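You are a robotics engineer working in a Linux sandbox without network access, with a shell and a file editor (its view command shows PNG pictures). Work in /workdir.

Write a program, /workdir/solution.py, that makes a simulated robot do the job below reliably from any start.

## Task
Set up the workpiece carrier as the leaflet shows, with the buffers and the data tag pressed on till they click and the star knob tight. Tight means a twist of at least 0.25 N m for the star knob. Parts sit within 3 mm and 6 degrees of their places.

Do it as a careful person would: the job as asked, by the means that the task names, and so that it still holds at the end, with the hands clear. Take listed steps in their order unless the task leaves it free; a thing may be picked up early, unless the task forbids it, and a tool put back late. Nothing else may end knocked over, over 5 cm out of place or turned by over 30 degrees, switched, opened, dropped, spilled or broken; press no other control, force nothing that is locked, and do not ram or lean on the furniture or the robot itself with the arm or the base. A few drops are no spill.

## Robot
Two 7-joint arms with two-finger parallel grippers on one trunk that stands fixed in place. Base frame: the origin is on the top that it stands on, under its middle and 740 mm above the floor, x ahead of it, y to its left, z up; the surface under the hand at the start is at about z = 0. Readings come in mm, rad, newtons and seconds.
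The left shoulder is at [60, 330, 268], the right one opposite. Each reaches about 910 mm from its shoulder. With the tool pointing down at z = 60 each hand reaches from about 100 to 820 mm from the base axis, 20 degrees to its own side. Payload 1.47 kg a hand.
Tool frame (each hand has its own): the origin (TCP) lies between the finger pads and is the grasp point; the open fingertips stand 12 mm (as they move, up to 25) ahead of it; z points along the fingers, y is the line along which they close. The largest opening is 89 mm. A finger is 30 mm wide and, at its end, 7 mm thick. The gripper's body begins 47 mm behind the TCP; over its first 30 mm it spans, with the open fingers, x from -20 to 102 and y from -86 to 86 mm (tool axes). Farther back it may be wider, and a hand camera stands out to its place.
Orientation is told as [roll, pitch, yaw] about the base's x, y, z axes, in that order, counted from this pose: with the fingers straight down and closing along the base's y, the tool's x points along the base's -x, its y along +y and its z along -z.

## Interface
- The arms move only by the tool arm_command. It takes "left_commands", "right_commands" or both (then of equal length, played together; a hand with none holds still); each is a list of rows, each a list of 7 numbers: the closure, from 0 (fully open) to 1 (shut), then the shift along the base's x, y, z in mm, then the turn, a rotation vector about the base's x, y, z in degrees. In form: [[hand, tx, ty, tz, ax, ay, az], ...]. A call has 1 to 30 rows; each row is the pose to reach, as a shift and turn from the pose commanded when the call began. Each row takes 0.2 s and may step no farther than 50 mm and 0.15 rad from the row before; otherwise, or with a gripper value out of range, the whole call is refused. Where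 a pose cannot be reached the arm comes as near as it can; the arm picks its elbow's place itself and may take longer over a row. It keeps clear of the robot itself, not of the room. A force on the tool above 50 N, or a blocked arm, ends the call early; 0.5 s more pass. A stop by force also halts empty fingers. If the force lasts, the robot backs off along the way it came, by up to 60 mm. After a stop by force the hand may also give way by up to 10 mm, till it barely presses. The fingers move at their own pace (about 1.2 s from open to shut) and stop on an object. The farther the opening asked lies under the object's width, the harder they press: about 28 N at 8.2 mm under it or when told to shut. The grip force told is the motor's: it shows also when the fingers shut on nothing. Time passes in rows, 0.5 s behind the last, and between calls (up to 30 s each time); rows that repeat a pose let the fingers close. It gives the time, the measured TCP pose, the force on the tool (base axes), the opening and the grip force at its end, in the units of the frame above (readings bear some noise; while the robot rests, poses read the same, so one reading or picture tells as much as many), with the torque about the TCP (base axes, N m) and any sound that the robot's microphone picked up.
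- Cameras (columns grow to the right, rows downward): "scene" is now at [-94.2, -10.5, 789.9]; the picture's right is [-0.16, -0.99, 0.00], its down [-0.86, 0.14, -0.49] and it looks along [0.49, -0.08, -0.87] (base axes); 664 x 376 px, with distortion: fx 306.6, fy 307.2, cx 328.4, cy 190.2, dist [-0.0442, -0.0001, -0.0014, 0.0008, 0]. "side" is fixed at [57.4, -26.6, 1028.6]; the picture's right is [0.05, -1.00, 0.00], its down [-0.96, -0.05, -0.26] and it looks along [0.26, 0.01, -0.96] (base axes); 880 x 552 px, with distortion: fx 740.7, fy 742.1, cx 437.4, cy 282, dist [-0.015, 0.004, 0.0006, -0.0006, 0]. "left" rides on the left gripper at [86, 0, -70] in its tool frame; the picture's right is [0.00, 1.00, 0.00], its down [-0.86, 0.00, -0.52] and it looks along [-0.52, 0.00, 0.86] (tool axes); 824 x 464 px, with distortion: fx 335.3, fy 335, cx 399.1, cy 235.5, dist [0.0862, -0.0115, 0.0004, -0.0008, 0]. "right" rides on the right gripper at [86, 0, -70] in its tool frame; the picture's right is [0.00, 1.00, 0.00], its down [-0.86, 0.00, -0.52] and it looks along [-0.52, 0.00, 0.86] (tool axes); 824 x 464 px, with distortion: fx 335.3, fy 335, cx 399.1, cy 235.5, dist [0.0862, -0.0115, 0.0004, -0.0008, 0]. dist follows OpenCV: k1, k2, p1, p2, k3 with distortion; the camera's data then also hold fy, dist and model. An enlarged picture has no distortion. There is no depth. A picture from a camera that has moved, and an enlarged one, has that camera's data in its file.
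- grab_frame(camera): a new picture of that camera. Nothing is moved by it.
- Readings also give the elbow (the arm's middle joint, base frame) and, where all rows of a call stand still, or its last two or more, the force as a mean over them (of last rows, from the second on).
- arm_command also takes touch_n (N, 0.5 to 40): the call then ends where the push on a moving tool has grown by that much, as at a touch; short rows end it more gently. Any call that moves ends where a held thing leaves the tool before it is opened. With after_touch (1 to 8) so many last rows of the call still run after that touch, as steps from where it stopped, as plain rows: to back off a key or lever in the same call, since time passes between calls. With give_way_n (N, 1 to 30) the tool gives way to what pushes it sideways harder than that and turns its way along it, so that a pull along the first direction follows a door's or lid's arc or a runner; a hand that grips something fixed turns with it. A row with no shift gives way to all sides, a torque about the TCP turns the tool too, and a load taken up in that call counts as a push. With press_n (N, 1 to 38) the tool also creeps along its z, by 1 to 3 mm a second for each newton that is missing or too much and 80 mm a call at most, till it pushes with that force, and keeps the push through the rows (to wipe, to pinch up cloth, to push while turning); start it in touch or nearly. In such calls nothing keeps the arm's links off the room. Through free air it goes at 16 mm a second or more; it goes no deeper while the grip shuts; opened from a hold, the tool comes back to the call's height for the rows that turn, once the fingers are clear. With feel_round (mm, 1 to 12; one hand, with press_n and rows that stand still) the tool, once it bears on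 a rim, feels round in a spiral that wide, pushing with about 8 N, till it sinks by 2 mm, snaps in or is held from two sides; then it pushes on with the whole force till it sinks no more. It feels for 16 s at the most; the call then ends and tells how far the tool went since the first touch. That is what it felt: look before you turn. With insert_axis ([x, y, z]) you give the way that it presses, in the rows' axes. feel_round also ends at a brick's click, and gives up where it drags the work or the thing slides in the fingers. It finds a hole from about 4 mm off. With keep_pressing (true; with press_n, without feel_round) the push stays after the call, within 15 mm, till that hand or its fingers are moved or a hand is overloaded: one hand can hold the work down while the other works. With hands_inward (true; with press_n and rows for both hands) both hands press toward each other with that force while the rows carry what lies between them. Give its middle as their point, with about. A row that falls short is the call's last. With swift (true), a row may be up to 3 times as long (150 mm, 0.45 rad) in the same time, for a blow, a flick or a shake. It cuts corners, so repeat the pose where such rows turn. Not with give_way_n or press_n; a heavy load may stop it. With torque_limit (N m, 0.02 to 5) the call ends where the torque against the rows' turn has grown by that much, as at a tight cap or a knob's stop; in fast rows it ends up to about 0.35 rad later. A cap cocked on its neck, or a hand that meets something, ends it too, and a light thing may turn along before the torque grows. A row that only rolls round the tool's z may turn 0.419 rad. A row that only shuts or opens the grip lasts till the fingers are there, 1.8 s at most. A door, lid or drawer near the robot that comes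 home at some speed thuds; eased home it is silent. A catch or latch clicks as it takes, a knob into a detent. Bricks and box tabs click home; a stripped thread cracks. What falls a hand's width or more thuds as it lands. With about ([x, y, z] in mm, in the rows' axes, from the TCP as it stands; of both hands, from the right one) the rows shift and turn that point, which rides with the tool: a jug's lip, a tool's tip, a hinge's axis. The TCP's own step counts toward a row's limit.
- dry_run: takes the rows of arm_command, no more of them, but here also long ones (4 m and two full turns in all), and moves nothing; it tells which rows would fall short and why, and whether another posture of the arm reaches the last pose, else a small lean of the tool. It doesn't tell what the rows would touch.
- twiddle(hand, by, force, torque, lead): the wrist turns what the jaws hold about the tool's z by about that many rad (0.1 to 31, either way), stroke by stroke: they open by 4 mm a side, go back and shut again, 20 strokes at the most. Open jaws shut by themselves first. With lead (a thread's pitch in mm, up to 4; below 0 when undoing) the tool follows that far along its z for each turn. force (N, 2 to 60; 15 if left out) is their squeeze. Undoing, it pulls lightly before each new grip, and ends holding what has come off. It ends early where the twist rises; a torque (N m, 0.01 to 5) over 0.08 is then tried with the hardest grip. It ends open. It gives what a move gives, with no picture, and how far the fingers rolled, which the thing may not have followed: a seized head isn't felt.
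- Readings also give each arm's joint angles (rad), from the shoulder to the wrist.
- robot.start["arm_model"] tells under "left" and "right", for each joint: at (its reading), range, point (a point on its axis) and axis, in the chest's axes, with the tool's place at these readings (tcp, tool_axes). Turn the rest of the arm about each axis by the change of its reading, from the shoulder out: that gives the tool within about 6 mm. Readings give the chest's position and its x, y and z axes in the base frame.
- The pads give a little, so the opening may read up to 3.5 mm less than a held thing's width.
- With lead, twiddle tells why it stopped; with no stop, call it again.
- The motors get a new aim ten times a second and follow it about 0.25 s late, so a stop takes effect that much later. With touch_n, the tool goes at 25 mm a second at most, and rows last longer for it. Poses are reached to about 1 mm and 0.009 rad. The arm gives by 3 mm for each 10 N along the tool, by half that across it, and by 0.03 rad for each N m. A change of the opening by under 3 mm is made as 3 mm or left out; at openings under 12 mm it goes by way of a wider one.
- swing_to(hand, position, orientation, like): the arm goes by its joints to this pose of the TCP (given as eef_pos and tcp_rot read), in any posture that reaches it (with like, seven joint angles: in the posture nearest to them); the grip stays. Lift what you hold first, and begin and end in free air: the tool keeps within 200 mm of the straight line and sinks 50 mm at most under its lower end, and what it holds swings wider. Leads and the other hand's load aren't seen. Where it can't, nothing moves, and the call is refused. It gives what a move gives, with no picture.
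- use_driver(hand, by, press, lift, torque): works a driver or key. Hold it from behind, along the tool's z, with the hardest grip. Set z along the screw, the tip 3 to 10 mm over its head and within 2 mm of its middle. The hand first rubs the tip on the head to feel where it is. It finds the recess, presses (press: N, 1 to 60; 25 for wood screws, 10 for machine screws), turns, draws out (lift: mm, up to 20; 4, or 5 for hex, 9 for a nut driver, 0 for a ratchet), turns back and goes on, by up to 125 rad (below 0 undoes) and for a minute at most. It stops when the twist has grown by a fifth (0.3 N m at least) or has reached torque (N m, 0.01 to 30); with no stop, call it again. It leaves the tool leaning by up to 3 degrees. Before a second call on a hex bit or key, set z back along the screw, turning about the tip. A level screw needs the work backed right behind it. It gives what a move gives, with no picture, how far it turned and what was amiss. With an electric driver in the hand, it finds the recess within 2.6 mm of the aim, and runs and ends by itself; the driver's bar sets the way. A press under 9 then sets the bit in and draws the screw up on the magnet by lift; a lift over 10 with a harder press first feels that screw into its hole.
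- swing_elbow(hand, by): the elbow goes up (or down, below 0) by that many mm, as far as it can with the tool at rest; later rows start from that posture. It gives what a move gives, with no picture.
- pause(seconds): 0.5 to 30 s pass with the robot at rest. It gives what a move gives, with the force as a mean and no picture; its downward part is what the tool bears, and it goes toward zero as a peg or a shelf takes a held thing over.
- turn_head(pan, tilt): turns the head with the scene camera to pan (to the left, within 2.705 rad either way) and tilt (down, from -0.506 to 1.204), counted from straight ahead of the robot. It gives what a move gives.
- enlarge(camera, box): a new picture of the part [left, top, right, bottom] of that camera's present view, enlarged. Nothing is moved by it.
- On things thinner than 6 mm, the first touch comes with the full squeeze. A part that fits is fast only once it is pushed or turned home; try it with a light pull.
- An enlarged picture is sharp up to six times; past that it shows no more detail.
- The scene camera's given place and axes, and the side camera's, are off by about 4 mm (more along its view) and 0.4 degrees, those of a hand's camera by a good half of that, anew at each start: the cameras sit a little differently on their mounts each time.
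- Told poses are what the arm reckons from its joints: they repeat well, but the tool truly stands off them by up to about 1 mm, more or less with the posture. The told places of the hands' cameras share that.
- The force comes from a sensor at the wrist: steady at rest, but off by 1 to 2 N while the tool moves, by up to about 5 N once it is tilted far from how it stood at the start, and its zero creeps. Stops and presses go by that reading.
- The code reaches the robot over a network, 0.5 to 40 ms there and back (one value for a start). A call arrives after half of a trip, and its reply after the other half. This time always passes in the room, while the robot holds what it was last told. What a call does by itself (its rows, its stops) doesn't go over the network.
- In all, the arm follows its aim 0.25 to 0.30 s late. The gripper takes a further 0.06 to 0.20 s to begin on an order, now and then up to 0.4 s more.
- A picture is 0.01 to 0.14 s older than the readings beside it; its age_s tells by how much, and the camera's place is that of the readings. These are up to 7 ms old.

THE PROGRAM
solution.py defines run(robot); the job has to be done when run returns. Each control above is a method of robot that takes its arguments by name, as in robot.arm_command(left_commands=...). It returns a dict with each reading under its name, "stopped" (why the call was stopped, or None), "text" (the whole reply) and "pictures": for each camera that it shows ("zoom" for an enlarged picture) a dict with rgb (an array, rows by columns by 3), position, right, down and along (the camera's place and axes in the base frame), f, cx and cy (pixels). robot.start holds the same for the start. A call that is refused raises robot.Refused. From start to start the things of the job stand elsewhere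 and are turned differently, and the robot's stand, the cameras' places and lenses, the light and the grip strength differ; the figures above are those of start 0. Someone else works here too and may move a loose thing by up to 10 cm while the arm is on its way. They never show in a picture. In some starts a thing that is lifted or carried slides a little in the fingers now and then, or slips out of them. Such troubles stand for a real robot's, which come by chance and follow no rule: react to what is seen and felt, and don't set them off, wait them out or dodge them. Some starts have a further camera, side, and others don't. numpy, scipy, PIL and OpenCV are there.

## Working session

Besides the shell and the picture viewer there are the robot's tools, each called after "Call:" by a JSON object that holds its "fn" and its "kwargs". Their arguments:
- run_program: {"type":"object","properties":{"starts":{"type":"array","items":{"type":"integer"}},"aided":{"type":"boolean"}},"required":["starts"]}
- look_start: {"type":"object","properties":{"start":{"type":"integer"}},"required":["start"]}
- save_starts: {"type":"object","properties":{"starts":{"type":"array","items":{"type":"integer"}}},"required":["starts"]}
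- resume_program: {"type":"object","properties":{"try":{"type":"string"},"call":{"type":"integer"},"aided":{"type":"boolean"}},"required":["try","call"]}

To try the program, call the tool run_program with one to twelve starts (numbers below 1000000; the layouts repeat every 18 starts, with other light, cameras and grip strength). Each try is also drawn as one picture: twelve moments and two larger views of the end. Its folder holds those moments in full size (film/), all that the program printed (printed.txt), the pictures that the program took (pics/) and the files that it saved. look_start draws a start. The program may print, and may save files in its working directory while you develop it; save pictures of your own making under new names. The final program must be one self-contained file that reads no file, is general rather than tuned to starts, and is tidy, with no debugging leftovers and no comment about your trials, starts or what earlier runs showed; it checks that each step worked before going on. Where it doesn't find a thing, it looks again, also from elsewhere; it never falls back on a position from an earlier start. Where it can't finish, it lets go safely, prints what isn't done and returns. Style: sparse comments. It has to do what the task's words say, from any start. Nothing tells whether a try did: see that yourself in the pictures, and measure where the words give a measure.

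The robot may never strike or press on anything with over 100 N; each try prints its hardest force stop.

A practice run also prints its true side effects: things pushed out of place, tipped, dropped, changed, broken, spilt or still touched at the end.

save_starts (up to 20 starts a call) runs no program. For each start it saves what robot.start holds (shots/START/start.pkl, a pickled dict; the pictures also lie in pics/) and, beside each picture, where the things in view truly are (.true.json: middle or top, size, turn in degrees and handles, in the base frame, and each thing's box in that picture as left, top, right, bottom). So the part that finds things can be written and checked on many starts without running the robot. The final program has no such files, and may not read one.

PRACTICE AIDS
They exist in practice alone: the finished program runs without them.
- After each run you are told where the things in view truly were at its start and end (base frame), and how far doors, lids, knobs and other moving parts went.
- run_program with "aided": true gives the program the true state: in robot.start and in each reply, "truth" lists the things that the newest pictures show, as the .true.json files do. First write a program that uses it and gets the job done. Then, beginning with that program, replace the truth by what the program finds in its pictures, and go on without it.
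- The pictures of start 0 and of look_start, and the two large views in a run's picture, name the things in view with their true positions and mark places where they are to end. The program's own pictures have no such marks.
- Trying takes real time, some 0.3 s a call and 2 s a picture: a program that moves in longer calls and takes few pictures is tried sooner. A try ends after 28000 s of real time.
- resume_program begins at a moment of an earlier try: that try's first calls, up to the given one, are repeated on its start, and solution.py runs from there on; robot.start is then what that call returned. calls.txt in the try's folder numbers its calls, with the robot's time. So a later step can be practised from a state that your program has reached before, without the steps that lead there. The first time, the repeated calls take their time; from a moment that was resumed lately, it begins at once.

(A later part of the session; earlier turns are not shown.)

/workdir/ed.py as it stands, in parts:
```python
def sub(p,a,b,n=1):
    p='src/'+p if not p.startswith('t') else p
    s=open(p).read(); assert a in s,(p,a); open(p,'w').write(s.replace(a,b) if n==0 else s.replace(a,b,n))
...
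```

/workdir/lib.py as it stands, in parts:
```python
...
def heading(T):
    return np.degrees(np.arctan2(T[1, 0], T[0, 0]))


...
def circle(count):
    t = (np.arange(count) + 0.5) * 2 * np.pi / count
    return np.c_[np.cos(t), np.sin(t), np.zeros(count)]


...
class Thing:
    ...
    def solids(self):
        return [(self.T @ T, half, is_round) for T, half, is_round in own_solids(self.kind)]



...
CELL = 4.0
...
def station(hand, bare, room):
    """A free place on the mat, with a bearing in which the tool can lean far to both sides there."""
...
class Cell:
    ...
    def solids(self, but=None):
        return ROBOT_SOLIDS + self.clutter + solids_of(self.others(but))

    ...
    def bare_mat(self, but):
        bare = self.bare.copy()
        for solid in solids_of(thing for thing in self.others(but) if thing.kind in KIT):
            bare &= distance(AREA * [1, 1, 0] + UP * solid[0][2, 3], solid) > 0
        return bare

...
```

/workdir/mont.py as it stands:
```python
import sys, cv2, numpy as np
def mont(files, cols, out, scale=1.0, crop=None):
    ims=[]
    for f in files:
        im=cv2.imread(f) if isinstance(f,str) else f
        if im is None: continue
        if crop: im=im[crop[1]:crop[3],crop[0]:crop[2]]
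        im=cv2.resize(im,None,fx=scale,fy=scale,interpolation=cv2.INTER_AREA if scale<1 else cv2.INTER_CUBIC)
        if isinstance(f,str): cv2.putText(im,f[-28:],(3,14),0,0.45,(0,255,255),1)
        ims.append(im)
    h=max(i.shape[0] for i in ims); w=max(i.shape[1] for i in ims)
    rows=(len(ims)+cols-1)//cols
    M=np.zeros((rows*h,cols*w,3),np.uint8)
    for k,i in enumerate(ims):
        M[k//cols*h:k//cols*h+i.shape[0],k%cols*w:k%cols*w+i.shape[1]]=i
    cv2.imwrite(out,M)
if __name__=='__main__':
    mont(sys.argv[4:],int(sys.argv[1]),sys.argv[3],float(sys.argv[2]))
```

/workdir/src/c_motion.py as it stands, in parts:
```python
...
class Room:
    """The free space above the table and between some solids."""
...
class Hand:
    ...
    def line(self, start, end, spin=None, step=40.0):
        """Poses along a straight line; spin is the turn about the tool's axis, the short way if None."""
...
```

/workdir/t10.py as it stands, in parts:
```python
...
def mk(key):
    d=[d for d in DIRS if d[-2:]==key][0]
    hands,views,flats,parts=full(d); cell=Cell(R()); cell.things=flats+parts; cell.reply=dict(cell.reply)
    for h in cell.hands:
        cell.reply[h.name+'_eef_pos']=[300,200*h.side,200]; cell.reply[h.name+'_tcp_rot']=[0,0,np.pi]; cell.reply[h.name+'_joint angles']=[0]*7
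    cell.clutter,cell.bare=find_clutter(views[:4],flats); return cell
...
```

```bash
cd /workdir && cat src/f_planning.py src/g_cell.py
```

```text
# ---------------------------------------------------------------- grasps

# Where the fingers may take a part: from and to which height, and its width there.
BANDS = {
    'buffer': [(0.5, 19.5, 38)], 'tag': [(0.5, 12.3, 29.8)], 'washer': [(0.4, 7.6, 31.4)], 'nest': [(0, 16, 48)],
    'bush': [(14.5, 22.5, 27.6), (1.7, 14, 17.7)], 'knob': [(16, 25, 38.5), (0, 16, 18.4)],
    'thin pin': [(18, 30, 21.8), (30, 47, 11.8), (1.6, 18, 11.7)],
    'thick pin': [(18, 30, 21.8), (30, 47, 15.7), (1.6, 18, 11.7)],
}
# Up to which tilt a part that is let go falls on its foot, and between which tilts on its side.
TOPPLES = {'buffer': (30, 78, 102), 'tag': (35, 82, 98), 'washer': (50, 0, 0), 'nest': (12, 0, 0), 'bush': (10, 55, 108),
           'knob': (10, 45, 108), 'thin pin': (-1, 75, 105), 'thick pin': (-1, 75, 105)}
PUSH_FITS = ('buffer', 'tag')
APPROACH = 55.0


class Grip(NamedTuple):
    T: np.ndarray
    lean: int
    width: float
    cost: float


class Plan(NamedTuple):
    cost: float
    hand: Hand
    grip: Grip
    opening: float
    pick: np.ndarray
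    place: np.ndarray
    final: bool


@functools.lru_cache(None)
def grips(kind):
    """The ways to hold a part, as poses of the tool in the part's frame."""
    result = []
    for low, high, width in BANDS[kind]:
        tip = fingertip(width)
        wider = [solid for solid in own_solids(kind) if kind in PROFILES and solid[1][0] > width / 2 + 3]
        fingers = np.vstack([points for points, _ in gripper_pieces(round(width))[:3]])
        choices = (((0, 180), range(-30, 40, 10), (0,)) if kind == 'nest'
                   else ((0,), range(-170, 190, 10), (0, -5, 5, -9, 9)))
        for yaw, lean, offset, depth in itertools.product(*choices, (0, 1.25, 2.5, 4, 6, 8, 12)):
            T = pose(UP * (low + high) / 2 - tool(yaw, lean) @ [offset, 0, tip - depth], tool(yaw, lean))
            x, _, z = apply(inverse(T), np.arange(low + 0.25, high, 0.5)[:, None] * UP).T
            contact = 0.5 * ramp(np.minimum(15 - np.abs(x), tip - z), 0, 3.5).sum()
            if contact > 3 and all(distance(apply(T, fingers), solid).min() > 1.5 for solid in wider):
                result.append(Grip(T, lean, width, 5 / min(contact, 10) + 0.05 * abs(offset) + 0.02 * abs(depth - 6)))
    if kind in PROFILES:
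        # End to end, which only serves to fetch a lying part out of a tight spot.
        for yaw, offset, depth in itertools.product((90, -90), (0, -6, 6, -11, 11), (4, 7)):
            R = turn_y(90) @ tool(yaw)
            T = pose(UP * height(kind) / 2 - R @ [offset, 0, fingertip(height(kind)) - depth], R)
            result.append(Grip(T, 90, height(kind), 2 + 0.1 * abs(offset) + 4 / depth))
    return result


@functools.lru_cache(None)
def spins(step):
    return np.array([pose(R=turn_z(turn)) for turn in range(0, 360, step)])


@functools.lru_cache(None)
def gripper_corners(gap):
    tips, *_, body, camera, _ = (points for points, _ in gripper_pieces(round(gap)))
    groups = [tips[tips[:, 1] > 0], tips[tips[:, 1] < 0], body, camera]
    return np.vstack([box_surface(group.min(0), group.max(0), 100) for group in groups])


def corners_clear(poses, gap, room):
    """A quick first test for many poses of the tool."""
    points = gripper_corners(gap) @ poses[:, :3, :3].transpose(0, 2, 1) + poses[:, None, :3, 3]
    return np.minimum(room.around(points[:, :16], 1), room.around(points[:, 16:], 1)) > 0.9


def tightness(T, gaps, room):
    """A cost for how close the gripper at T comes to things; it may come closer from above than from the side."""
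    if any(room.clearance(T, gap, 1) < 0.9 for gap in gaps):
        return np.inf
    return 0.25 * (4.5 - min(room.clearance(shifted(T, UP * 4), gap, 4.5) for gap in gaps)) ** 2


def backed(T, by):
    return shifted(T, -by * T[:3, 2])


def seating(hand, kind, grip, seat, room):
    """The cost and the tool's pose of the best way to put the part in its seat with this grip."""
    best = np.inf, None
    if not -40 <= grip.lean <= 60 or kind == 'knob' and (grip.width < 30 or grip.lean or abs(grip.T[0, 3]) > 1):
        return best
    poses = seat @ spins(360 if kind == 'nest' else 15) @ grip.T
    options = [(hand.effort(T), T) for T in poses[corners_clear(poses, grip.width + 6, room)]]
    for effort, T in sorted(options, key=lambda option: option[0]):
        if effort < best[0]:
            pressed = shifted(T, -UP * 2.5 * (kind in PUSH_FITS))
            best = min(best, (effort + tightness(pressed, (grip.width, grip.width + 6), room), T), key=lambda option: option[0])
    return best[0] + (abs(grip.lean) / (15 if kind in PUSH_FITS else 25)) ** 1.5, best[1]


def station(hand, bare, room):
    """A free place on the mat, with a bearing in which the tool can lean far to both sides there."""
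    raised = Room([(shifted(T, UP * 20), half, is_round) for T, half, is_round in room.solids])
    free, places = ndimage.distance_transform_edt(bare)[::6, ::6] * CELL, AREA[::6, ::6]
    costs = norm(places - [340, 300 * hand.side, 0]) / 250 + ramp(places[..., 0], 220, 100) * 2 - np.minimum(free, 80) / 30
    options = []
    for cost, place in sorted(zip(costs[free > 35], places[free > 35]), key=lambda option: option[0])[:150]:
        if len(options) > 8 and cost > sorted(option[0] for option in options)[8]:
            break
        for yaw in range(0, 360, 30):
            poses = [pose(place + UP * 38, tool(yaw, lean)) for lean in (60, -28)]
            if all(raised.clearance(T, 50, 7) > 6 for T in poses):
                options.append((cost + sum(hand.strain(shifted(T, -UP * 15)) for T in poses), pose(place, turn_z(yaw)), poses))
    for cost, place, poses in sorted(options, key=lambda option: option[0])[:20]:
        if np.isfinite(cost) and hand.route(shifted(poses[0], UP * 30), poses):
            return place
    return None


def stages_left(kind, tilt):
    """How many more times a part that is let go at this tilt has to be handled; None if it might fall either way."""
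    upright, low, high = TOPPLES[kind]
    return 1 if tilt <= upright else 2 if low <= tilt <= high else 3 if tilt > 165 else None


def setting_down(hand, thing, grip, place, room):
    """The cost and the tool's pose of the best way to set the part down with this grip, nearer to upright."""
    options = [(np.inf, None)]
    for lean in range(-25, 61, 5) if place is not None else ():
        R = tool(0, lean) @ grip.T[:3, :3].T
        tilt = angle_between(R[:, 2], UP)
        stages = stages_left(thing.kind, tilt)
        if stages is None or thing.set_down and 1 < stages >= (stages_left(thing.kind, thing.tilt) or 3):
            continue
        if stages == 2 and ('pin' in thing.kind or abs(R[1, 2]) > 0.5):
            R = turn_z(-np.degrees(np.arctan2(R[1, 2], R[0, 2]))) @ R
        T = place @ pose(UP * resting_heights(thing.kind, R, [0])[0], R) @ pose(-UP * height(thing.kind) / 2) @ grip.T
        drop = max(1.2 - apply(T, gripper_corners(grip.width))[:16, 2].min(), 0)
        askew = min(abs(tilt - resting) for resting in RESTING_TILTS.get(thing.kind, (0,)))
        if drop < 6:
            options.append((6 * stages + drop / 2 + askew / 12 + ((lean - 10) / 35) ** 2, shifted(T, UP * drop)))
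    best = options[0]
    for cost, T in sorted(options[1:], key=lambda option: option[0]):
        if cost < best[0]:
            cost += tightness(T, (grip.width, grip.width + 10), room) + hand.effort(T)
            best = min(best, (cost, T), key=lambda option: option[0])
    return best


def picks(thing, grip, room):
    """Poses of the tool that take the thing with this grip, from above and with the corners clear, and their costs."""
    step = 360 if thing.kind == 'nest' else 60 if thing.kind == 'knob' and grip.width > 30 else 15
    poses = thing.T @ spins(step) @ grip.T
    poses = poses[(poses[:, 2, 2] < -0.45) & (poses[:, 2, 0] > -0.6)]
    costs = (np.degrees(np.arccos(np.clip(-poses[:, 2, 2], -1, 1))) / 45) ** 2 + 2 * poses[:, 2, 1] ** 2
    if thing.tilt > 45:
        # A lying part rolls aside, so one finger may come down close along it.
        poses = np.vstack([poses @ pose([0, shift, 0]) for shift in (0, -3, 3)])
        costs = np.r_[costs, costs + 3, costs + 3]
    clear = corners_clear(poses, grip.width + 5, room) if len(poses) else []
    return poses[clear], costs[clear]


def picking(grip, T, room):
    """The cost of the pick and the opening to come with."""
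    tight, opening = min((tightness(T, (grip.width, grip.width + extra), room) + 2.5 - extra / 4, grip.width + extra)
                         for extra in (10, 5))
    if np.isinf(tight) or any(room.clearance(backed(T, by), opening, 3) < 2 for by in (12, 25, 40, APPROACH)):
        return np.inf, opening
    return tight, opening


def plans(cell, thing, seat):
    """Ways to take the thing to its seat, or to a better pose on the table; the best first."""
    room = Room(cell.solids(but=thing))
    stations = functools.lru_cache(None)(lambda hand: station(hand, cell.bare_mat(but=thing), room))

    def by_grip(hand, grip, poses, awkward):
        """Yields ever closer lower bounds of the cost, and a plan once its cost is known."""
        cost = grip.cost + max(-hand.side * thing.centre[1], 0) / 40
        for T in cell.tried:
            awkward = awkward + 1.5 * (np.abs(poses - T)[:, :3] < [0.3, 0.3, 0.3, 15]).all((1, 2))
        yield cost + awkward.min() + min(abs(grip.lean) / 25, 3.3) ** 1.5 + 2, None
        awkward = awkward + [hand.effort(T) for T in poses]
        yield cost + awkward.min() + min(abs(grip.lean) / 25, 3.3) ** 1.5 + 1, None
        (onward, place), final = seating(hand, thing.kind, grip, seat, room), True
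        if onward > 7:
            yield cost + awkward.min() + 7, None
            staging = setting_down(hand, thing, grip, stations(hand), room)
            if staging[0] < onward:
                (onward, place), final = staging, False
        found = []
        for k in np.argsort(awkward):
            bound = cost + onward + awkward[k]
            while found and found[0][0] <= bound:
                yield heapq.heappop(found)[::2]
            yield bound, None
            tight, opening = picking(grip, poses[k], room)
            heapq.heappush(found, (bound + tight, k, Plan(bound + tight, hand, grip, opening, poses[k], place, final)))
        yield from (entry[::2] for entry in sorted(found))

    searches = [by_grip(hand, grip, *options) for grip in grips(thing.kind) for options in [picks(thing, grip, room)]
                for hand in cell.hands if len(options[0])]
    for cost, plan in heapq.merge(*searches, key=lambda entry: entry[0]):
        if np.isinf(cost):
            return
        if plan:
            yield plan

# ---------------------------------------------------------------- looking

# Poses from which a hand sees its half of the table: x, y, z, bearing and lean; each round looks from elsewhere.
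SURVEYS = [((335, 290, 380, 180, 19), (255, 135, 390, 0, 12)),
           ((345, 400, 385, 180, 24), (290, 140, 390, 0, 5)),
           ((330, 170, 385, 180, 22), (300, 380, 390, 0, 10))]


def zoom_box(T, point, zoom):
    """The part of a hand camera's picture that lies round the point."""
    local = apply(inverse(T @ CAMERA), point)
    ray = local[:2] / local[2]
    half = np.array([412, 232]) / zoom
    middle = np.clip([399, 235] + 335 * ray * (1 + 0.08 * ray @ ray), half, [824, 464] - half)
    return [int(value) for value in np.r_[middle - half, middle + half]]


def view_pose(eye, point, yaw):
    """A pose of the tool whose camera, at eye, has the point well clear of the fingers; None if it would not."""
    sight = turn_z(-yaw) @ (point - eye)
    R = tool(yaw, np.clip(23 - np.degrees(np.arctan2(sight[0], -sight[2])), 0, 55))
    T = pose(eye - R @ CAMERA[:3, 3], R)
    x, y, z = apply(inverse(T @ CAMERA), point)
    return T if abs(x) < 0.7 * z and -0.45 * z < y < 0.02 * z else None


class Cell:
    """The robot and what it knows of the things on the table."""

    def __init__(self, robot):
        self.robot, self.reply = robot, robot.start
        self.things, self.clutter, self.ruled_out, self.tried = [], [], [], []
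        self.fast = False
        self.bare = None
        self.calibrated = False
        self.hands = Hand(self, 'left'), Hand(self, 'right')

    def ask(self, name, **arguments):
        try:
            reply = getattr(self.robot, name)(**arguments)
        except self.robot.Refused as refusal:
            raise Trouble(f'{name} was refused: {refusal}')
        self.fast |= any(line.startswith('heard') and ('snap' in line or 'click' in line) for line in reply['text'].splitlines())
        return reply

    def call(self, name, **arguments):
        self.reply = self.ask(name, **arguments)
        return self.reply

    def first(self, kind):
        return next((thing for thing in self.things if thing.kind == kind), None)

    def others(self, but=None):
        return [thing for thing in self.things if thing is not but and all(thing is not hand.held for hand in self.hands)]

    def solids(self, but=None):
        return ROBOT_SOLIDS + self.clutter + solids_of(self.others(but))

    def fitted(self):
        return [thing for thing in self.things if thing.seat is not None]

    def bare_mat(self, but):
        bare = self.bare.copy()
        for solid in solids_of(thing for thing in self.others(but) if thing.kind in KIT):
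            bare &= distance(AREA * [1, 1, 0] + UP * solid[0][2, 3], solid) > 0
        return bare

    def move_carrier(self, T):
        self.first('carrier').T = T
        for thing in self.fitted():
            thing.T = T @ thing.seat

    def use(self, hand):
        for other in self.hands:
            if other is not hand:
                other.park()

    def picture(self, hand, box):
        reply = self.ask('enlarge', camera=hand.name, box=box)
        return View(reply['pictures']['zoom'], hand, hand.T, hand.gap)

    def close_up(self, hand, point, zoom):
        return self.picture(hand, zoom_box(hand.T, point, zoom))

    def look(self, hand, point, zoom, earlier=(), high=250, out=140, yaws=(180, 135, 225, 90, 270)):
        """Goes and takes a picture of the point, from another side than the earlier ones; None if it cannot."""
        options, solids = [], self.solids()
        room = Room(solids)
        for bearing in circle(12):
            eye = point * [1, 1, 0] + out * bearing + UP * high
            if any(angle_between(bearing, (view.eye - point) * [1, 1, 0]) < 80 for view in earlier):
                continue
            blocked = hidden(point + circle(8) * 12, eye, [s for s in solids if distance(point, s) > 3], 0).mean()
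            for T in (view_pose(eye, point, yaw) for yaw in yaws):
                if T is not None and room.clearance(T, OPEN) > 20:
                    options.append((hand.effort(T) + 2 * blocked, T))
        for cost, T in sorted(options, key=lambda option: option[0])[:6]:
            if np.isfinite(cost) and hand.go(T):
                return self.close_up(hand, point, zoom)
        return None

    def overview(self, poses):
        views = []
        for hand in self.hands:
            if self.calibrated:
                self.use(hand)
            for x, y, z, yaw, lean in poses:
                T = pose([x, y * hand.side, z], tool(yaw, lean))
                if not (self.calibrated or views[-1:] and views[-1].hand is hand) or not hand.go(T):
                    hand.swing(T)
                views.append(self.picture(hand, [100, 0, 700, 338]))
            if hand.mat is None:
                hand.mat = np.mean([mat_colour(view) for view in views[-len(poses):]], 0)
            hand.park()
        return views

    def survey(self, attempt):
        """Looks over the whole table and finds everything that is not yet fitted."""
        views = self.overview(SURVEYS[attempt % len(SURVEYS)])
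        fitted, before = self.fitted(), self.first('carrier')
        flats = []
        for kind in ('nest', 'carrier', 'board B', 'board A'):
            likely = -90 if 'board' in kind else heading(before.T) if kind == 'carrier' and before else None
            if all(thing.kind != kind for thing in fitted):
                flats += filter(None, [find_flat(kind, views, flats, likely)])
        plates = [thing for thing in flats if thing.kind != 'nest']
        if len(plates) < 3:
            raise Trouble('the carrier or a board is not in sight')
        self.things = flats + fitted
        self.things += find_leaflet(views, solids_of(flats))
        self.move_carrier(self.first('carrier').T)
        if not self.calibrated:
            calibrate(views + self.carrier_views(), plates, (8, 6, 4, 3, 2, 1.5, 1))
            self.calibrated = True
        for thing in flats:
            refine(thing, views, (5, 3, 2, 1.5), UPRIGHT if thing.kind == 'nest' else FLAT, self.solids(but=thing))
        self.move_carrier(self.first('carrier').T)
        self.clutter, self.bare = find_clutter(views, self.things)
        wanted = {kind: count - sum(thing.kind == kind for thing in fitted) for kind, count in KIT.items()}
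        self.things += find_parts(views, wanted, self.things, self.clutter, self.ruled_out)

    def carrier_views(self):
        middle, views = apply(self.first('carrier').T, UP * PLATE_TOP), []
        for hand in self.hands:
            own = []
            for yaws in ((180,), (90 * hand.side, 60 * hand.side)):
                own += filter(None, [self.look(hand, middle, 1.2, own, 270, 80, yaws)])
            views += own
            hand.park()
        return views

    def inspect(self, thing):
        """Looks at a loose thing from two sides and corrects its pose."""
        views, others = [], self.others(but=thing)
        for hand in sorted(self.hands * 2, key=lambda hand: -hand.side * thing.centre[1] + hand.side * 1e-6):
            if len(views) < 2:
                self.use(hand)
                views += filter(None, [self.look(hand, thing.centre, 1.4 if thing.kind == 'nest' else 2.6, views)])
        if thing.kind == 'nest':
            options = [refine(Thing('nest', thing.T @ pose(R=turn_z(turn))), views, (8, 5, 3, 2, 1)) for turn in (0, 180)]
            for option in options:
                option.score = 100 * (edge_support(option, views)[0] - 0.25)
        else:
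            alike = [kind for kind in KIT if TINT[kind] == TINT[thing.kind]]
            options = search(alike, thing.centre, views, others, 4) + [judged(thing.kind, thing.T, views, others)]
        best = max(options, key=lambda option: option.score)
        log('inspect', thing.kind, thing.centre, [v.n for v in views], [(o.kind, round(o.tilt), round(o.score)) for o in sorted(options, key=lambda o: -o.score)[:4]]) #DEV
        if best.kind != thing.kind or best.score < 20:
            self.ruled_out.append(thing)
            raise Trouble(f'the {thing.kind} is not where it was seen')
        thing.T = settle(best, views, solids_of(others)).T
        log_views('inspect', views, [thing], thing.centre) #DEV
        return views
```

```bash
cd /workdir && cat src/h_job.py src/x_log.py; cat t5.py t10.py ed.py build.sh lg.sh env.sh
```

```text
# ---------------------------------------------------------------- the job

# The leaflet's steps: the part and its seat on the carrier.
STEPS = ([('buffer', (*at, PLATE_TOP)) for at in STUDS] + [('tag', (*TAG_PEG, PLATE_TOP))]
         + [('bush', (*at, 6)) for at in BUSH_HOLES]
         + [('thin pin', (*BUSH_HOLES[0], 11)), ('thick pin', (*BUSH_HOLES[1], 11))]
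         + [('nest', (0, 0, 41)), ('washer', (0, 0, 57)), ('knob', (0, 0, 65))])
# How high above its seat a part meets its post or hole, and how low it has to get to count as threaded on.
MEETS = {'buffer': 15, 'tag': 9, 'bush': 14, 'thin pin': 18, 'thick pin': 18, 'nest': 36, 'washer': 20, 'knob': 12}
ENTERED = {'buffer': 8, 'tag': 4, 'bush': 4, 'thin pin': 6, 'thick pin': 6, 'nest': 4, 'washer': 6, 'knob': 10.3}
HOVER = 18
PRESS_N = 36
KNOB_TORQUE = 0.4
THREAD_PITCH = 1.25


def pick(cell, thing, plan, path, views):
    hand = plan.hand
    hand.follow(path)
    view = cell.close_up(hand, thing.centre, 1.3 if thing.kind == 'nest' else 2.5)
    solids, before = cell.solids(but=thing), thing.T
    alone = refine(Thing(thing.kind, before), [view], (3, 2, 1), (2, 2, 0.5, 0.01, 0.01, 0.03), solids)
    share, length = edge_support(alone, [view], solids)
    log('pregrasp', view.n, round(share, 2), round(length), alone.centre - thing.centre) #DEV
    log_views('pregrasp', [view], [alone], thing.centre) #DEV
    if share < 0.3 and length > 30:
        raise Trouble(f'the {thing.kind} has moved')
    settle(thing, views + [view], solids)
    goal = shifted(plan.pick, thing.centre - apply(before, UP * height(thing.kind) / 2))
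    hand.move(backed(goal, 22))
    stopped = hand.shift(goal[:3, 3] - hand.T[:3, 3], step=4, touch_n=7)
    log('  down', goal[:3, 3] - hand.T[:3, 3], bool(stopped), thing.centre, round(thing.tilt)) #DEV
    if (goal[:3, 3] - hand.T[:3, 3]) @ goal[:3, 2] > 2.5:
        raise Trouble(f'the fingers met something beside the {thing.kind}')
    if stopped:
        hand.shift(-goal[:3, 2])
    hand.set_opening(plan.grip.width - 9)
    log('  shut', hand.gap, plan.grip.width, hand.reading('wrist_force')) #DEV
    if not -5 < hand.gap - plan.grip.width < 3:
        raise Trouble(f'the {thing.kind} is not between the fingers')
    hand.held, hand.origin = thing, hand.T
    hand.grip = inverse(plan.grip.T @ pose(apply(inverse(goal), hand.T[:3, 3]) * [1, 0, 1]))
    if hand.shift(UP * 30, step=5, touch_n=15) or not hand.holds():
        raise Trouble(f'the {thing.kind} did not come along')


def let_go(hand, opening):
    if hand.held:
        hand.held.T, hand.held.squeeze = hand.T @ hand.grip, 1.0
    hand.set_opening(opening)
    hand.held = None
    hand.shift(-APPROACH * hand.T[:3, 2])


def carry(hand, goal, then):
    if not hand.go(goal, then):
        raise Trouble(f'there is no way to carry the {hand.held.kind}')
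    if not hand.holds():
        raise Trouble(f'the {hand.held.kind} slipped out')


def set_down(hand, place):
    carry(hand, shifted(place, UP * 30), [place])
    stopped = hand.shift(-UP * 22, step=5, touch_n=5)
    if not stopped:
        stopped = hand.shift(place[:3, 3] - hand.T[:3, 3] - UP, step=1.2, touch_n=3)
    log('set down', place[:3, 3] - hand.T[:3, 3], bool(stopped), hand.reading('wrist_force')) #DEV
    let_go(hand, hand.gap + 11)


def track_carrier(cell, view, covers):
    """The carrier's pose as this view shows it, with the view's own error in height and slant."""
    known = cell.first('carrier').T
    carrier = refine(Thing('carrier', known), [view], (5, 3.5, 2.5, 1.5, 1, 0.8), (1.5, 1.5, 0.7, 0.0015, 0.0015, 0.01),
                     covers, cell.fitted())
    riders = [Thing(thing.kind, carrier.T @ thing.seat) for thing in cell.fitted()]
    share, length = edge_support(carrier, [view], covers + solids_of(riders))
    log('carrier', view.n, round(share, 2), round(length), carrier.T[:3, 3] - known[:3, 3], round(heading(carrier.T) - heading(known), 2)) #DEV
    if share < 0.45 * length / (length + 10):
        raise Trouble('the carrier has moved')
    cell.move_carrier(pose(carrier.T[:3, 3] * [1, 1, 0], turn_z(heading(carrier.T))))
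    return carrier.T


def measure_held(hand, view):
    """Finds the part between the fingers, where it may have slid or turned."""
    part, options = hand.held, []
    spin = 0.004 if part.kind in PLATES else 0.1
    for slid, tilt, freedom in [(0, 0, 0.004)] + [(slid, tilt, 0.15) for slid in (0, 6) for tilt in (0, -10, 10)]:
        option = Thing(part.kind, shifted(hand.T, -UP * slid) @ pose(R=turn_y(tilt)) @ hand.grip)
        option.squeeze = min((hand.gap + 0.8) / 38, 1) if part.kind == 'buffer' else 1
        refine(option, [view], (5, 3, 2, 1.3, 0.8), (2, 0.7, 2, 0.002, freedom, spin))
        options.append((edge_support(option, [view])[0] - 0.07 * bool(options), option))
    share, best = max(options, key=lambda option: option[0])
    log('in hand', round(share, 2), np.array([o[0] for o in options]), (inverse(hand.T) @ best.T - hand.grip)[:3, 3], round(best.tilt, 1)) #DEV
    if share < 0.35:
        raise Trouble(f'the {part.kind} has shifted in the fingers')
    part.T, part.squeeze, hand.grip = best.T, best.squeeze, inverse(hand.T) @ best.T


def aim(cell, hand, seat):
    """Measures the held part and the carrier in one picture; gives the tool's pose with the part in its seat."""
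    part = hand.held
    view = cell.close_up(hand, apply(hand.T @ hand.grip, UP * height(part.kind) / 2), 1.3)
    measure_held(hand, view)
    home = track_carrier(cell, view, part.solids()) @ seat
    log_views('aim', [view], [part, Thing('carrier', home @ inverse(seat))]) #DEV
    if part.kind in PROFILES:
        home = pose(home[:3, 3], turn_onto(part.axis, UP) @ part.T[:3, :3])
    return home @ inverse(hand.grip)


def lower(hand, goal):
    """Lowers the held part till it bears; gives the height that is left to the goal."""
    stopped = hand.shift(UP * (goal[2, 3] - hand.T[2, 3] - 1.5), step=1.6, touch_n=6)
    log('  lower', hand.T[:3, 3] - goal[:3, 3], bool(stopped)) #DEV
    if not hand.holds():
        raise Trouble(f'the {hand.held.kind} slipped out')
    return hand.T[2, 3] - goal[2, 3]


def press(hand, force, **options):
    hand.command(hand.rows([hand.T] * 8), press_n=force, insert_axis=[0, 0, -1], **options)


def insert(cell, hand, seat):
    kind = hand.held.kind
    for _ in range(3):
        hover, goal = hand.T, aim(cell, hand, seat)
        above = shifted(goal, UP * (MEETS[kind] + 4))
        hand.move(above)
        if norm(above[:2, 3] - hand.T[:2, 3]) > 0.4:
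            hand.move(above)
        left = lower(hand, goal)
        for _ in range(2):
            if left > ENTERED[kind]:
                press(hand, 12, feel_round=3)
                log('  feel', hand.T[:3, 3] - goal[:3, 3], cell.reply['stopped']) #DEV
                left = lower(hand, goal)
        if left <= ENTERED[kind]:
            return
        if hand.shift(UP * (hover[2, 3] - hand.T[2, 3]), step=4, touch_n=15):
            break
    raise Trouble(f'the {kind} does not go into its seat')


def screw_on(cell, hand):
    """Turns the knob till the twist has risen; tells whether it has."""
    for _ in range(6):
        reply = cell.call('twiddle', hand=hand.name, by=31, force=25, torque=KNOB_TORQUE, lead=THREAD_PITCH)
        log('  twiddle', hand.T[:3, 3], reply['stopped']) #DEV
        hand.opening, hand.held = hand.gap, None
        if reply['stopped']:
            return 'torque asked' in reply['stopped']
    return False


def check_seat(cell, hand, thing, seat):
    point = apply(cell.first('carrier').T @ seat, UP * height(thing.kind))
    steep = angle_between((hand.T @ CAMERA)[:3, 3] - point, UP) < 18
    view = steep and cell.look(hand, point, 1.6) or cell.close_up(hand, point, 1.3)
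    thing.seat, solids = None, cell.solids(but=thing)
    home = track_carrier(cell, view, thing.solids()) @ seat
    options = [refine(Thing(thing.kind, home @ pose(R=turn_z(spin))), [view], (3, 2, 1.2, 0.8), (0.1, 0.1, 5, 0.001, 0.001, 0.3), solids)
               for spin in ((0, 15, 30, 45) if thing.kind == 'knob' else (0,))]
    share, seen = max(((edge_support(option, [view], solids)[0], option) for option in options), key=lambda pair: pair[0])
    log('seat', thing.kind, round(share, 2), seen.T[:3, 3] - home[:3, 3], round(seen.tilt, 1)) #DEV
    log_views('seat', [view], [seen, cell.first('carrier')]) #DEV
    if share < 0.42 or abs(seen.T[2, 3] - home[2, 3]) > 2.5:
        raise Trouble(f'the {thing.kind} is not in its seat')
    thing.seat, thing.T = seat, cell.first('carrier').T @ seat


def fit(cell, plan, seat):
    hand, thing = plan.hand, plan.hand.held
    carry(hand, shifted(plan.place, UP * (MEETS[thing.kind] + HOVER)), [plan.place])
    insert(cell, hand, seat)
    if thing.kind in PUSH_FITS and not cell.fast:
        press(hand, PRESS_N)
        log('  press', hand.T[:3, 3], cell.fast, hand.reading('wrist_force'), cell.reply['stopped']) #DEV
    if thing.kind == 'knob':
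        cell.fast = screw_on(cell, hand)
        thing.T = cell.first('carrier').T @ seat
    let_go(hand, max(hand.opening, hand.gap + 6, plan.grip.width + 6))
    check_seat(cell, hand, thing, seat)


def fasten(cell, thing):
    """Presses or screws home, with an empty hand, a part that sits on its post."""
    room = Room(cell.solids(but=thing))
    opening, reach = (56, fingertip(40) - 11) if thing.kind == 'knob' else (0, fingertip(0) + 3)
    poses = [pose(thing.T[:3, 3] + UP * (height(thing.kind) + reach), tool(yaw, lean)) for yaw in range(0, 360, 30)
             for lean in ((0,) if thing.kind == 'knob' else (0, -15, 15))]
    options = [(hand.effort(T) + tightness(T, [opening], room) + 8 * abs(T[2, 0]), hand, T) for hand in cell.hands for T in poses]
    for cost, hand, T in sorted(options, key=lambda option: option[0])[:8]:
        cell.use(hand)
        hand.opening = opening
        if np.isfinite(cost) and hand.go(shifted(T, UP * 40), [T]):
            hand.set_opening(opening)
            known, seat = cell.first('carrier').T, thing.seat
            track_carrier(cell, cell.close_up(hand, thing.centre, 1.3), [])
            hand.move(shifted(cell.first('carrier').T @ inverse(known) @ T, UP * 12))
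            hand.shift(-UP * 12, step=2, touch_n=6)
            if thing.kind == 'knob':
                cell.fast = screw_on(cell, hand)
            else:
                press(hand, 38)
                if not cell.fast:
                    hand.shift(-UP * 20, step=1.5, touch_n=40)
            log('  fasten', hand.T[:3, 3] - T[:3, 3], cell.fast) #DEV
            hand.shift(UP * APPROACH)
            hand.set_opening(70)
            return check_seat(cell, hand, thing, seat)
    raise Trouble(f'the {thing.kind} is out of reach')


def handle(cell, thing, seat):
    """Takes the thing to its seat, or one stage nearer to upright."""
    views = cell.inspect(thing)
    for plan in itertools.islice(plans(cell, thing, cell.first('carrier').T @ seat), 25):
        cell.use(plan.hand)
        plan.hand.opening = plan.opening
        path = plan.hand.route(backed(plan.pick, APPROACH), [plan.pick, shifted(plan.pick, UP * 30)])
        log('plan', plan.hand.name, round(plan.cost, 2), 'b', plan.grip.lean, 'w', plan.grip.width, round(plan.opening - plan.grip.width), 'final' * plan.final, 'NOPATH' * (not path), plan.pick[:3, 2], plan.place[:3, 3].round(), plan.place[:3, 2]) #DEV
        if path:
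            cell.tried.append(plan.pick)
            pick(cell, thing, plan, path, views)
            if plan.final:
                return fit(cell, plan, seat)
            set_down(plan.hand, plan.place)
            thing.set_down = True
            return cell.tried.pop()
    raise Trouble(f'the {thing.kind} cannot be grasped')


def recover(cell):
    """Puts back what a hand still holds and takes the hands clear."""
    for hand in cell.hands:
        try:
            if hand.held and hand.holds():
                set_down(hand, hand.origin)
        except Trouble:
            if hand.holds():
                hand.shift(-UP * 140, step=5, touch_n=4)
        if hand.held or hand.T[2, 3] < 110:
            let_go(hand, hand.gap + 10)


def choose(cell, kind, seat):
    """The part for this seat: one that already sits there, or else the easiest loose one."""
    loose = [thing for thing in cell.things if thing.kind == kind and thing.seat is None]
    for thing in loose:
        offset = apply(inverse(cell.first('carrier').T @ seat), thing.T[:3, 3])
        if thing.tilt < 12 and norm(offset[:2]) < 3.5 and offset[2] < ENTERED[kind] + 1:
            thing.seat = seat
            return thing
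    if not loose:
        raise Trouble(f'no {kind} is in sight')
    return min(loose, key=lambda thing: thing.tilt // 10 * 1000 - thing.score)


def do_step(cell, kind, seat):
    cell.fast, cell.tried, cell.ruled_out = False, [], []
    thing, troubles, stale = None, 0, not cell.things
    for _ in range(16):
        try:
            if stale:
                cell.survey(troubles)
                log_things(cell) #DEV
                stale = False
            if thing is None or thing.seat is None:
                thing = choose(cell, kind, seat)
            if thing.seat is None:
                handle(cell, thing, seat)
            if thing.seat is not None and kind in (*PUSH_FITS, 'knob') and not cell.fast:
                fasten(cell, thing)
                if not cell.fast:
                    raise Trouble(f'the {kind} is not fast yet')
            if thing.seat is not None:
                return True
        except Trouble as trouble:
            print(f'{trouble}; looking again')
            log('TROUBLE', trouble) #DEV
            recover(cell)
            troubles, stale = troubles + 1, True
            if troubles > 3:
                break
    return False


def run(robot):
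    cell = Cell(robot)
    log_start(cell) #DEV
    for hand in cell.hands:
        hand.move(pose([min(hand.T[0, 3], 400), hand.T[1, 3], 380], hand.T[:3, :3]))
    for number, (kind, at) in enumerate(STEPS):
        log('=== step', number, kind); log_step(cell, number) #DEV
        if not do_step(cell, kind, pose(at)):
            print('not done:', ', '.join(kind for kind, _ in STEPS[number:]))
            break
    for hand in cell.hands:
        hand.park()

import time as _time, pickle as _pickle
_LOG = dict(cell=None, n=0, v=0, t0=_time.time())
np.set_printoptions(precision=2, suppress=True, linewidth=200)
def log(*a):
    c = _LOG['cell']
    with open('log.txt', 'a') as f:
        print('%6.1f' % (c.reply['time'] if c else 0), *[x if not isinstance(x, str) else x.replace('\n', ' / ') for x in a], file=f)
def log_start(cell):
    _LOG['cell'] = cell
def _state(cell):
    return dict(things=[(t.kind, t.T, t.score, t.seat) for t in cell.things], clutter=cell.clutter,
                hands=[dict(mount=h.mount, mat=h.mat, opening=h.opening, grip=h.grip, held=h.held and cell.things.index(h.held)) for h in cell.hands],
                reply={k: v for k, v in cell.reply.items() if k != 'pictures'})
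def log_step(cell, number):
    s = _state(cell); s['bare'] = cell.bare; s['start'] = {k: v for k, v in cell.robot.start.items() if k != 'pictures'}
    _pickle.dump(s, open('state%02d.pkl' % number, 'wb'))
def log_things(cell):
    log('   things', '; '.join('%s %d,%d,%d t%d s%.0f' % (t.kind, *t.centre, t.tilt, t.score * (100 if t.kind in PLATES else 1)) for t in cell.things if t.seat is None))
def log_views(tag, views, things, centre=None):
    for view in views:
        im = np.ascontiguousarray(view.rgb[..., ::-1]).copy()
        for t in things:
            pts = apply(t.T, outline(t.kind, apply(inverse(t.T), view.eye), 2.0)[0]); pts = pts[view.sees(pts)]
            for u in view.project(pts): cv2.circle(im, tuple(np.round(u * 16).astype(int).tolist()), 14, (255, 0, 255), -1, cv2.LINE_AA, 4)
        cv2.imwrite('o%03d_%s_%s.jpg' % (view.n, tag, things[0].kind.replace(' ', '')), im)
_call, _picture = Cell.call, Cell.picture
def _logged_call(self, name, **a):
    r = _call(self, name, **a)
    side = 'left' if 'left_commands' in a or a.get('hand') == 'left' else 'right'
    opts = {k: v for k, v in a.items() if k not in ('left_commands', 'right_commands', 'hand', 'like', 'position', 'orientation')}
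    extra = [l for l in r['text'].split('\n') if not l.startswith(('time', 'left_', 'right_', 'chest', 'head', 'left joints', 'right joints'))]
    with open('trace.txt', 'a') as f:
        print('%6.1f' % r['time'], name[:7], side[0], len(a.get(side + '_commands', ())), opts, np.array(r[side + '_eef_pos']), 'F', np.array(r[side + '_wrist_force']), 'gap', r[side + '_finger_gap'],
              'q', np.round(r[side + '_joint angles'], 1), ' / '.join(extra), file=f)
    return r
def _logged_picture(self, hand, box):
    view = _picture(self, hand, box)
    _LOG['v'] += 1; view.n = _LOG['v']
    s = _state(self); s.update(hand=hand.name, T=hand.T, gap=hand.gap, told=view.told, f=view.f, middle=view.middle, png=cv2.imencode('.png', view.rgb)[1])
    _pickle.dump(s, open('v%03d.pkl' % view.n, 'wb'))
    return view
Cell.call, Cell.picture = _logged_call, _logged_picture
from dev import *
from multiprocessing import Pool
class R:
    start=pickle.load(open('shots/0/start.pkl','rb'))
    class Refused(Exception): pass
    def dry_run(s,**k): return {'text':'ok'}
def one(d):
    hands,views,flats,parts=full(d); cell=Cell(R()); cell.things=flats+parts; cell.reply=dict(cell.reply)
    for h in cell.hands:
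        cell.reply[h.name+'_eef_pos']=[300,200*h.side,200]; cell.reply[h.name+'_tcp_rot']=[0,0,np.pi]; cell.reply[h.name+'_joint angles']=[0]*7
    cell.clutter,cell.bare=find_clutter(views[:4],flats); C=cell.first('carrier').T; out=d[-2:]
    for kind,at in STEPS:
        t=min([t for t in cell.things if t.kind==kind and t.seat is None],key=lambda t:t.tilt); settle(t,[],[]); line=''; t0=time.time(); odd=False
        for k in range(5):
            p=next(plans(cell,t,C@pose(at)),None)
            if p is None: line+=' t%d NONE'%t.tilt; odd=True; break
            line+=' t%d>[%s c%.1f w%.0f+%d b%d lean%d %s]'%(t.tilt,p.hand.name[0],p.cost,p.grip.width,p.opening-p.grip.width,p.grip.lean,angle_between(p.pick[:3,2],-UP)*np.sign(p.pick[2,0]),'seat' if p.final else '%d,%d az%d ln%d'%(*p.place[:2,3],np.degrees(np.arctan2(p.place[1,0],p.place[0,0]))+180,angle_between(p.place[:3,2],-UP)*np.sign(p.place[2,0])))
            odd|=p.cost>12 or not p.final
            if p.final: break
            t.T=p.place@inverse(p.grip.T); a=t.axis*([1,1,0] if stages_left(kind,t.tilt)==2 else UP); line+='(t%d)'%t.tilt; t.set_down=True; t.T=pose(t.T[:3,3],turn_onto(t.axis,a)@t.T[:3,:3]); t.T[2,3]-=apply(t.T,part_cloud(kind))[:,2].min()
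        t.seat=pose(at); t.T=C@t.seat
        if odd or time.time()-t0>8: out+='\n   %s %.0fs%s'%(kind,time.time()-t0,line)
    print(out,flush=True)
if __name__=='__main__': Pool(2,maxtasksperchild=1).map(one,[d for d in DIRS if len(sys.argv)<2 or d[-2:] in sys.argv[1:]],1)
from t5 import *
def mk(key):
    d=[d for d in DIRS if d[-2:]==key][0]
    hands,views,flats,parts=full(d); cell=Cell(R()); cell.things=flats+parts; cell.reply=dict(cell.reply)
    for h in cell.hands:
        cell.reply[h.name+'_eef_pos']=[300,200*h.side,200]; cell.reply[h.name+'_tcp_rot']=[0,0,np.pi]; cell.reply[h.name+'_joint angles']=[0]*7
    cell.clutter,cell.bare=find_clutter(views[:4],flats); return cell
if __name__=='__main__':
  ims=[]
  for key in ('24','19','11','21'):
    cell=mk(key); ims.append(cv2.cvtColor(np.uint8(cell.bare[::-1,::-1]*255),cv2.COLOR_GRAY2BGR))
  mont(ims,2,'v/a.png',2)
  t=cell.first('thick pin'); settle(t,[],[]); room=Room(cell.solids(but=t))
  for g in grips('thick pin'):
    P=picks(t,g,room)
    for T in P:
        pk=picking(None,g,T,room)
        if g.width>50: print(g.width,g.lean,g.T[:3,3],T[:3,2],T[:3,0],pk,[round(h.effort(T),1) for h in cell.hands], [round(room.around(apply(T,p))-m,1) for p,m in gripper_pieces(round(g.width+5))])
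def sub(p,a,b,n=1):
    p='src/'+p if not p.startswith('t') else p
    s=open(p).read(); assert a in s,(p,a); open(p,'w').write(s.replace(a,b) if n==0 else s.replace(a,b,n))
def between(p,a,b,new):
    p='src/'+p; s=open(p).read(); i=s.index(a); j=s.index(b,i) if b else len(s); open(p,'w').write(s[:i]+new+s[j:])
A,B,C,D,E,F,G,H='a_geometry.py b_things.py c_motion.py d_vision.py e_finding.py f_planning.py g_cell.py h_job.py'.split()
#!/bin/bash
# build.sh lib -> lib.py ; build.sh dev [FILE..] -> solution.py with logging ; build.sh final -> clean solution.py
cd /workdir
cat src/[a-h]_*.py | grep -v '#DEV$' > lib.py
if [ "$1" = dev ]; then shift; cat src/[a-h]_*.py src/x_log.py "$@" > solution.py; python3 -c "import solution"; fi
if [ "$1" = final ]; then cp lib.py solution.py; python3 -c "import solution"; fi
#!/bin/bash
# lg.sh RUN [FROM_STEP] [TO_STEP]: compact log
awk -v a="${2:-0}" -v b="${3:-99}" '/=== step/{s=$4} s>=a && s<=b' runs/$1/log.txt | sed -E 's/ +/ /g; s/\[ /[/g; s/ \]/]/g; s/stopped in row [0-9]+ \((left|right) hand\): //; s/; the commanded pose.*(got|one)//; s/the force on the tool changed by as much as was asked/TOUCH/' | cut -c1-${W:-220}
export OMP_NUM_THREADS=1 OPENBLAS_NUM_THREADS=1 MALLOC_TRIM_THRESHOLD_=4000000000 MALLOC_MMAP_THRESHOLD_=2000000000
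cd /workdir
```

View /workdir/start0/pics/000_side.png

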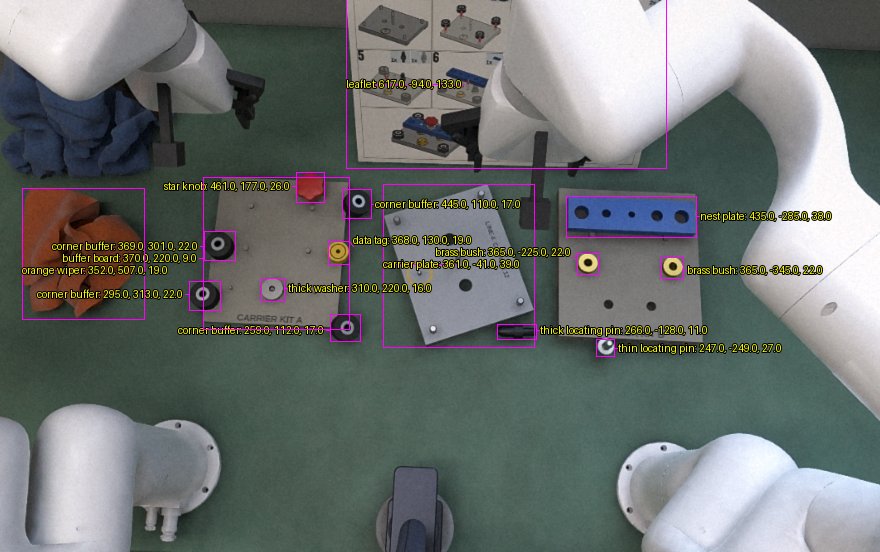

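```bash
cd /workdir && cat dev.py; cat /tmp/t5.out | tail -30; ls runs | head -80
```

```text
import json,glob,sys,os,pickle,time
from lib import *
import lib
from mont import mont
np.set_printoptions(precision=2,suppress=True,linewidth=200)
NAMES={'carrier plate':'carrier','buffer board':'board A','pin board':'board B','nest plate':'nest','leaflet':'leaflet','corner buffer':'buffer','data tag':'tag','brass bush':'bush','thin locating pin':'thin pin','thick locating pin':'thick pin','thick washer':'washer','star knob':'knob'}
DIRS=sorted(glob.glob('runs/00[678]_*'))
class H:
    def __init__(s,n): s.name=n; s.mount=np.eye(4); s.side=1 if n=='left' else -1; s.balance=np.ones(3)
def load(d):
    D=json.load(open(d+'/data.json')); hands={n:H(n) for n in ('left','right')}; views=[]
    for e in D['log']:
        p=dict(e['cam']); p['rgb']=cv2.imread(d+'/d%02d.png'%e['n'])[...,::-1]
        v=View(p,hands[e['hand']],np.array(e['T']),e['gap']); v.tag=e['tag']; v.n=e['n']; views.append(v)
    truth=[]
    for t in D['truth']:
        k=NAMES[t['name']]
        if any(x.kind==k and norm(x.c-t['centre'])<4 for x in truth): continue
        T=pose(np.array(t['centre'])-UP*t['size'][2]/2,turn_z(t['yaw']))
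        if k not in PROFILES and k!='nest': T[2,3]=0
        if k=='leaflet': T=T@pose([0,-96.5,0])
        th=Thing(k,T); th.t=t; th.c=np.array(t['centre']); truth.append(th)
    return hands,views,truth
def draw(view,things,up=1,crop=None,solids=()):
    im=cv2.resize(view.rgb.astype(np.uint8)[...,::-1],None,fx=up,fy=up,interpolation=cv2.INTER_CUBIC)
    for t in things:
        pts=outline(t.kind,apply(inverse(t.T),view.eye),1.5)[0]
        pts=apply(t.T,pts); pts=pts[view.sees(pts,solids)]
        for u in (view.project(pts)+0.5)*up-0.5: cv2.circle(im,tuple(np.round(u*16).astype(int)),12,(255,0,255),-1,cv2.LINE_AA,4)
    if crop is not None:
        X,r=crop; u=view.project(X)*up; h=int(r*view.scale(X)*up)
        im=cv2.getRectSubPix(im,(2*h,2*h),tuple(map(float,u)))
    return im
def loadcal(d):
    hands,views,truth=load(d); c=pickle.load(open(d+'/cal.pkl','rb'))
    for n,h in hands.items(): h.mount=c['mount'][n]
    for v in views: v.slack=c['slack'].get(v.n,np.eye(4))
    for t in truth:
        if t.kind in c['plates']: t.T=c['plates'][t.kind]
    return hands,views,truth
def full(d):
    hands,views,truth=loadcal(d); P=pickle.load(open(d+'/parts.pkl','rb'))
    for i,T in P.items(): truth[i].T=T
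    for h in hands.values(): h.mat=np.mean([mat_colour(v) for v in views[:4] if v.hand is h],0)
    flats=[t for t in truth if t.kind not in PROFILES]; parts=[t for t in truth if t.kind in PROFILES]
    return hands,views,flats,parts
def lv(run,n):
    s=pickle.load(open('runs/%s/v%03d.pkl'%(run,n),'rb')); h=H(s['hand']); hs=s['hands'][s['hand']=='right']; h.mount=hs['mount']; h.mat=hs['mat']
    p=dict(position=s['told'][:3,3],right=s['told'][:3,0],down=s['told'][:3,1],along=s['told'][:3,2],f=s['f'],cx=s['middle'][0],cy=s['middle'][1],rgb=cv2.imdecode(s['png'],1))
    v=View(p,h,s['T'],s['gap']); v.n=n; v.things=[]
    for k,T,sc,seat in s['things']:
        t=Thing(k,T,sc); t.seat=seat; v.things.append(t)
    v.held=None if hs['held'] is None else v.things[hs['held']]; v.grip=hs['grip']; v.s=s
    v.first=lambda kind:next(t for t in v.things if t.kind==kind)
    return v
18
   thick pin 15s t89>[l c18.9 w12+10 b-90 lean-14 151,5 az59 ln0](t89) t89>[l c8.1 w16+5 b-40 lean51 seat]
19
   bush 9s t69>[r c16.2 w28+10 b-90 lean-22 448,-626 az240 ln0](t89) t89>[r c11.8 w28+10 b60 lean-29 442,-635 az240 ln60](t0) t0>[r c2.5 w28+10 b0 lean0 seat]
11
   tag 14s t89>[l c16.0 w30+9 b-90 lean-14 519,243 az180 ln0](t89) t89>[l c13.0 w30+9 b-40 lean51 538,244 az180 ln-15](t25) t0>[l c1.9 w30+9 b0 lean0 seat]
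   bush 9s t67>[r c10.3 w28+10 b30 lean-38 443,-539 az240 ln30](t0) t0>[r c2.6 w28+10 b0 lean0 seat]
   knob 19s t179>[r c18.5 w18+10 b150 lean-30 438,-547 az240 ln50](t100) t89>[r c11.6 w38+10 b60 lean-29 444,-536 az240 ln55](t5) t0>[r c1.9 w38+10 b0 lean0 seat]
20
21
   bush 9s t69>[r c11.4 w28+10 b40 lean-30 419,-635 az240 ln40](t0) t0>[r c2.6 w28+10 b0 lean0 seat]
   thick pin 11s t89 NONE
23
   washer 15s t0>[r c11.3 w31+10 b0 lean0 seat]
22
   bush 27s t121>[r c18.3 w28+10 b120 lean-7 447,-627 az240 ln20](t99) t89>[r c11.8 w28+10 b60 lean-29 442,-635 az240 ln60](t0) t0>[r c2.7 w28+10 b0 lean0 seat]
   bush 18s t179>[r c19.2 w18+10 b150 lean-29 438,-644 az240 ln45](t105) t89>[r c11.8 w28+10 b60 lean-29 442,-635 az240 ln60](t0) t0>[r c2.6 w28+10 b0 lean0 seat]
   thin pin 11s t90>[r c15.2 w12+10 b90 lean-15 464,-597 az60 ln0](t89) t89>[r c6.2 w12+10 b-30 lean59 seat]
25
24
   bush 24s t179>[r c18.5 w18+10 b160 lean-19 415,-641 az240 ln55](t105) t89>[r c11.8 w28+10 b60 lean-29 419,-634 az240 ln55](t5) t0>[r c2.6 w28+10 b0 lean0 seat]
27
   thin pin 12s t89>[r c18.6 w12+10 b-110 lean-20 468,-590 az240 ln-20](t89) t89>[r c6.1 w12+10 b-30 lean59 seat]
002_start0
003_start2
004_start2
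005_start0
006_start11
007_start18
007_start19
007_start20
007_start21
007_start22
007_start23
007_start24
007_start25
007_start26
008_start27
008_start28
008_start30
008_start31
008_start32
008_start33
008_start34
008_start35
009_start20
010_start20
010_start23
010_start25
010_start35
```

```bash
cd /workdir && . env.sh && pkill -f t5.py; python3 - <<'E'
from ed import *
sub(F,"ndimage.distance_transform_edt(bare)[::6, ::6] * CELL","ndimage.distance_transform_edt(np.pad(bare, 1))[1:-1:6, 1:-1:6] * CELL")
E
./build.sh dev && cat > t11.py <<'E'
from t10 import *
ims=[]
for key in sys.argv[1:]:
    cell=mk(key); im=cv2.cvtColor(np.uint8(cell.bare*255),cv2.COLOR_GRAY2BGR)
    room=Room(cell.solids())
    for T,half,_ in cell.clutter:
        c=T[:3,3]; cv2.rectangle(im,(int((c[1]-half[1]+620)/4),int((c[0]-half[0]-20)/4)),(int((c[1]+half[1]+620)/4),int((c[0]+half[0]-20)/4)),(255,0,0),1)
    for h in cell.hands:
        t0=time.time(); s=station(h,cell.bare_mat(None),room); print(key,h.name,None if s is None else (s[:2,3],round(heading(s))),round(time.time()-t0))
        if s is not None:
            p=np.array([(s[1,3]+620)/4,(s[0,3]-20)/4]); q=p+12*np.array([s[1,0],s[0,0]]); cv2.circle(im,tuple(p.astype(int).tolist()),3,(0,0,255),-1); cv2.line(im,tuple(p.astype(int).tolist()),tuple(q.astype(int).tolist()),(0,0,255),1)
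    ims.append(np.ascontiguousarray(im[::-1,::-1]))
mont(ims,3,'v/a.png',1.5)
E
python3 t11.py 18 19 11 21 22 24 26 27 32
```

```text
18 left (array([140., -92.]), 30) 3
18 right (array([ 452., -548.]), -120) 3
19 left (array([140., -44.]), 90) 3
19 right (array([ 452., -548.]), -120) 2
11 left (array([404.,  28.]), 90) 7
11 right (array([ 452., -524.]), -120) 3
21 left (array([116., 148.]), -180) 6
21 right (array([ 452., -548.]), 60) 3
22 left (array([476., 388.]), -30) 7
22 right (array([ 452., -548.]), -120) 4
24 left (array([140., -20.]), 90) 5
24 right (array([ 428., -524.]), -120) 3
26 left (array([188., -92.]), 60) 3
26 right (array([ 452., -548.]), 60) 3
27 left None 4
27 right (array([ 452., -524.]), 60) 2
32 left None 11
32 right (array([ 452., -524.]), 60) 5
```

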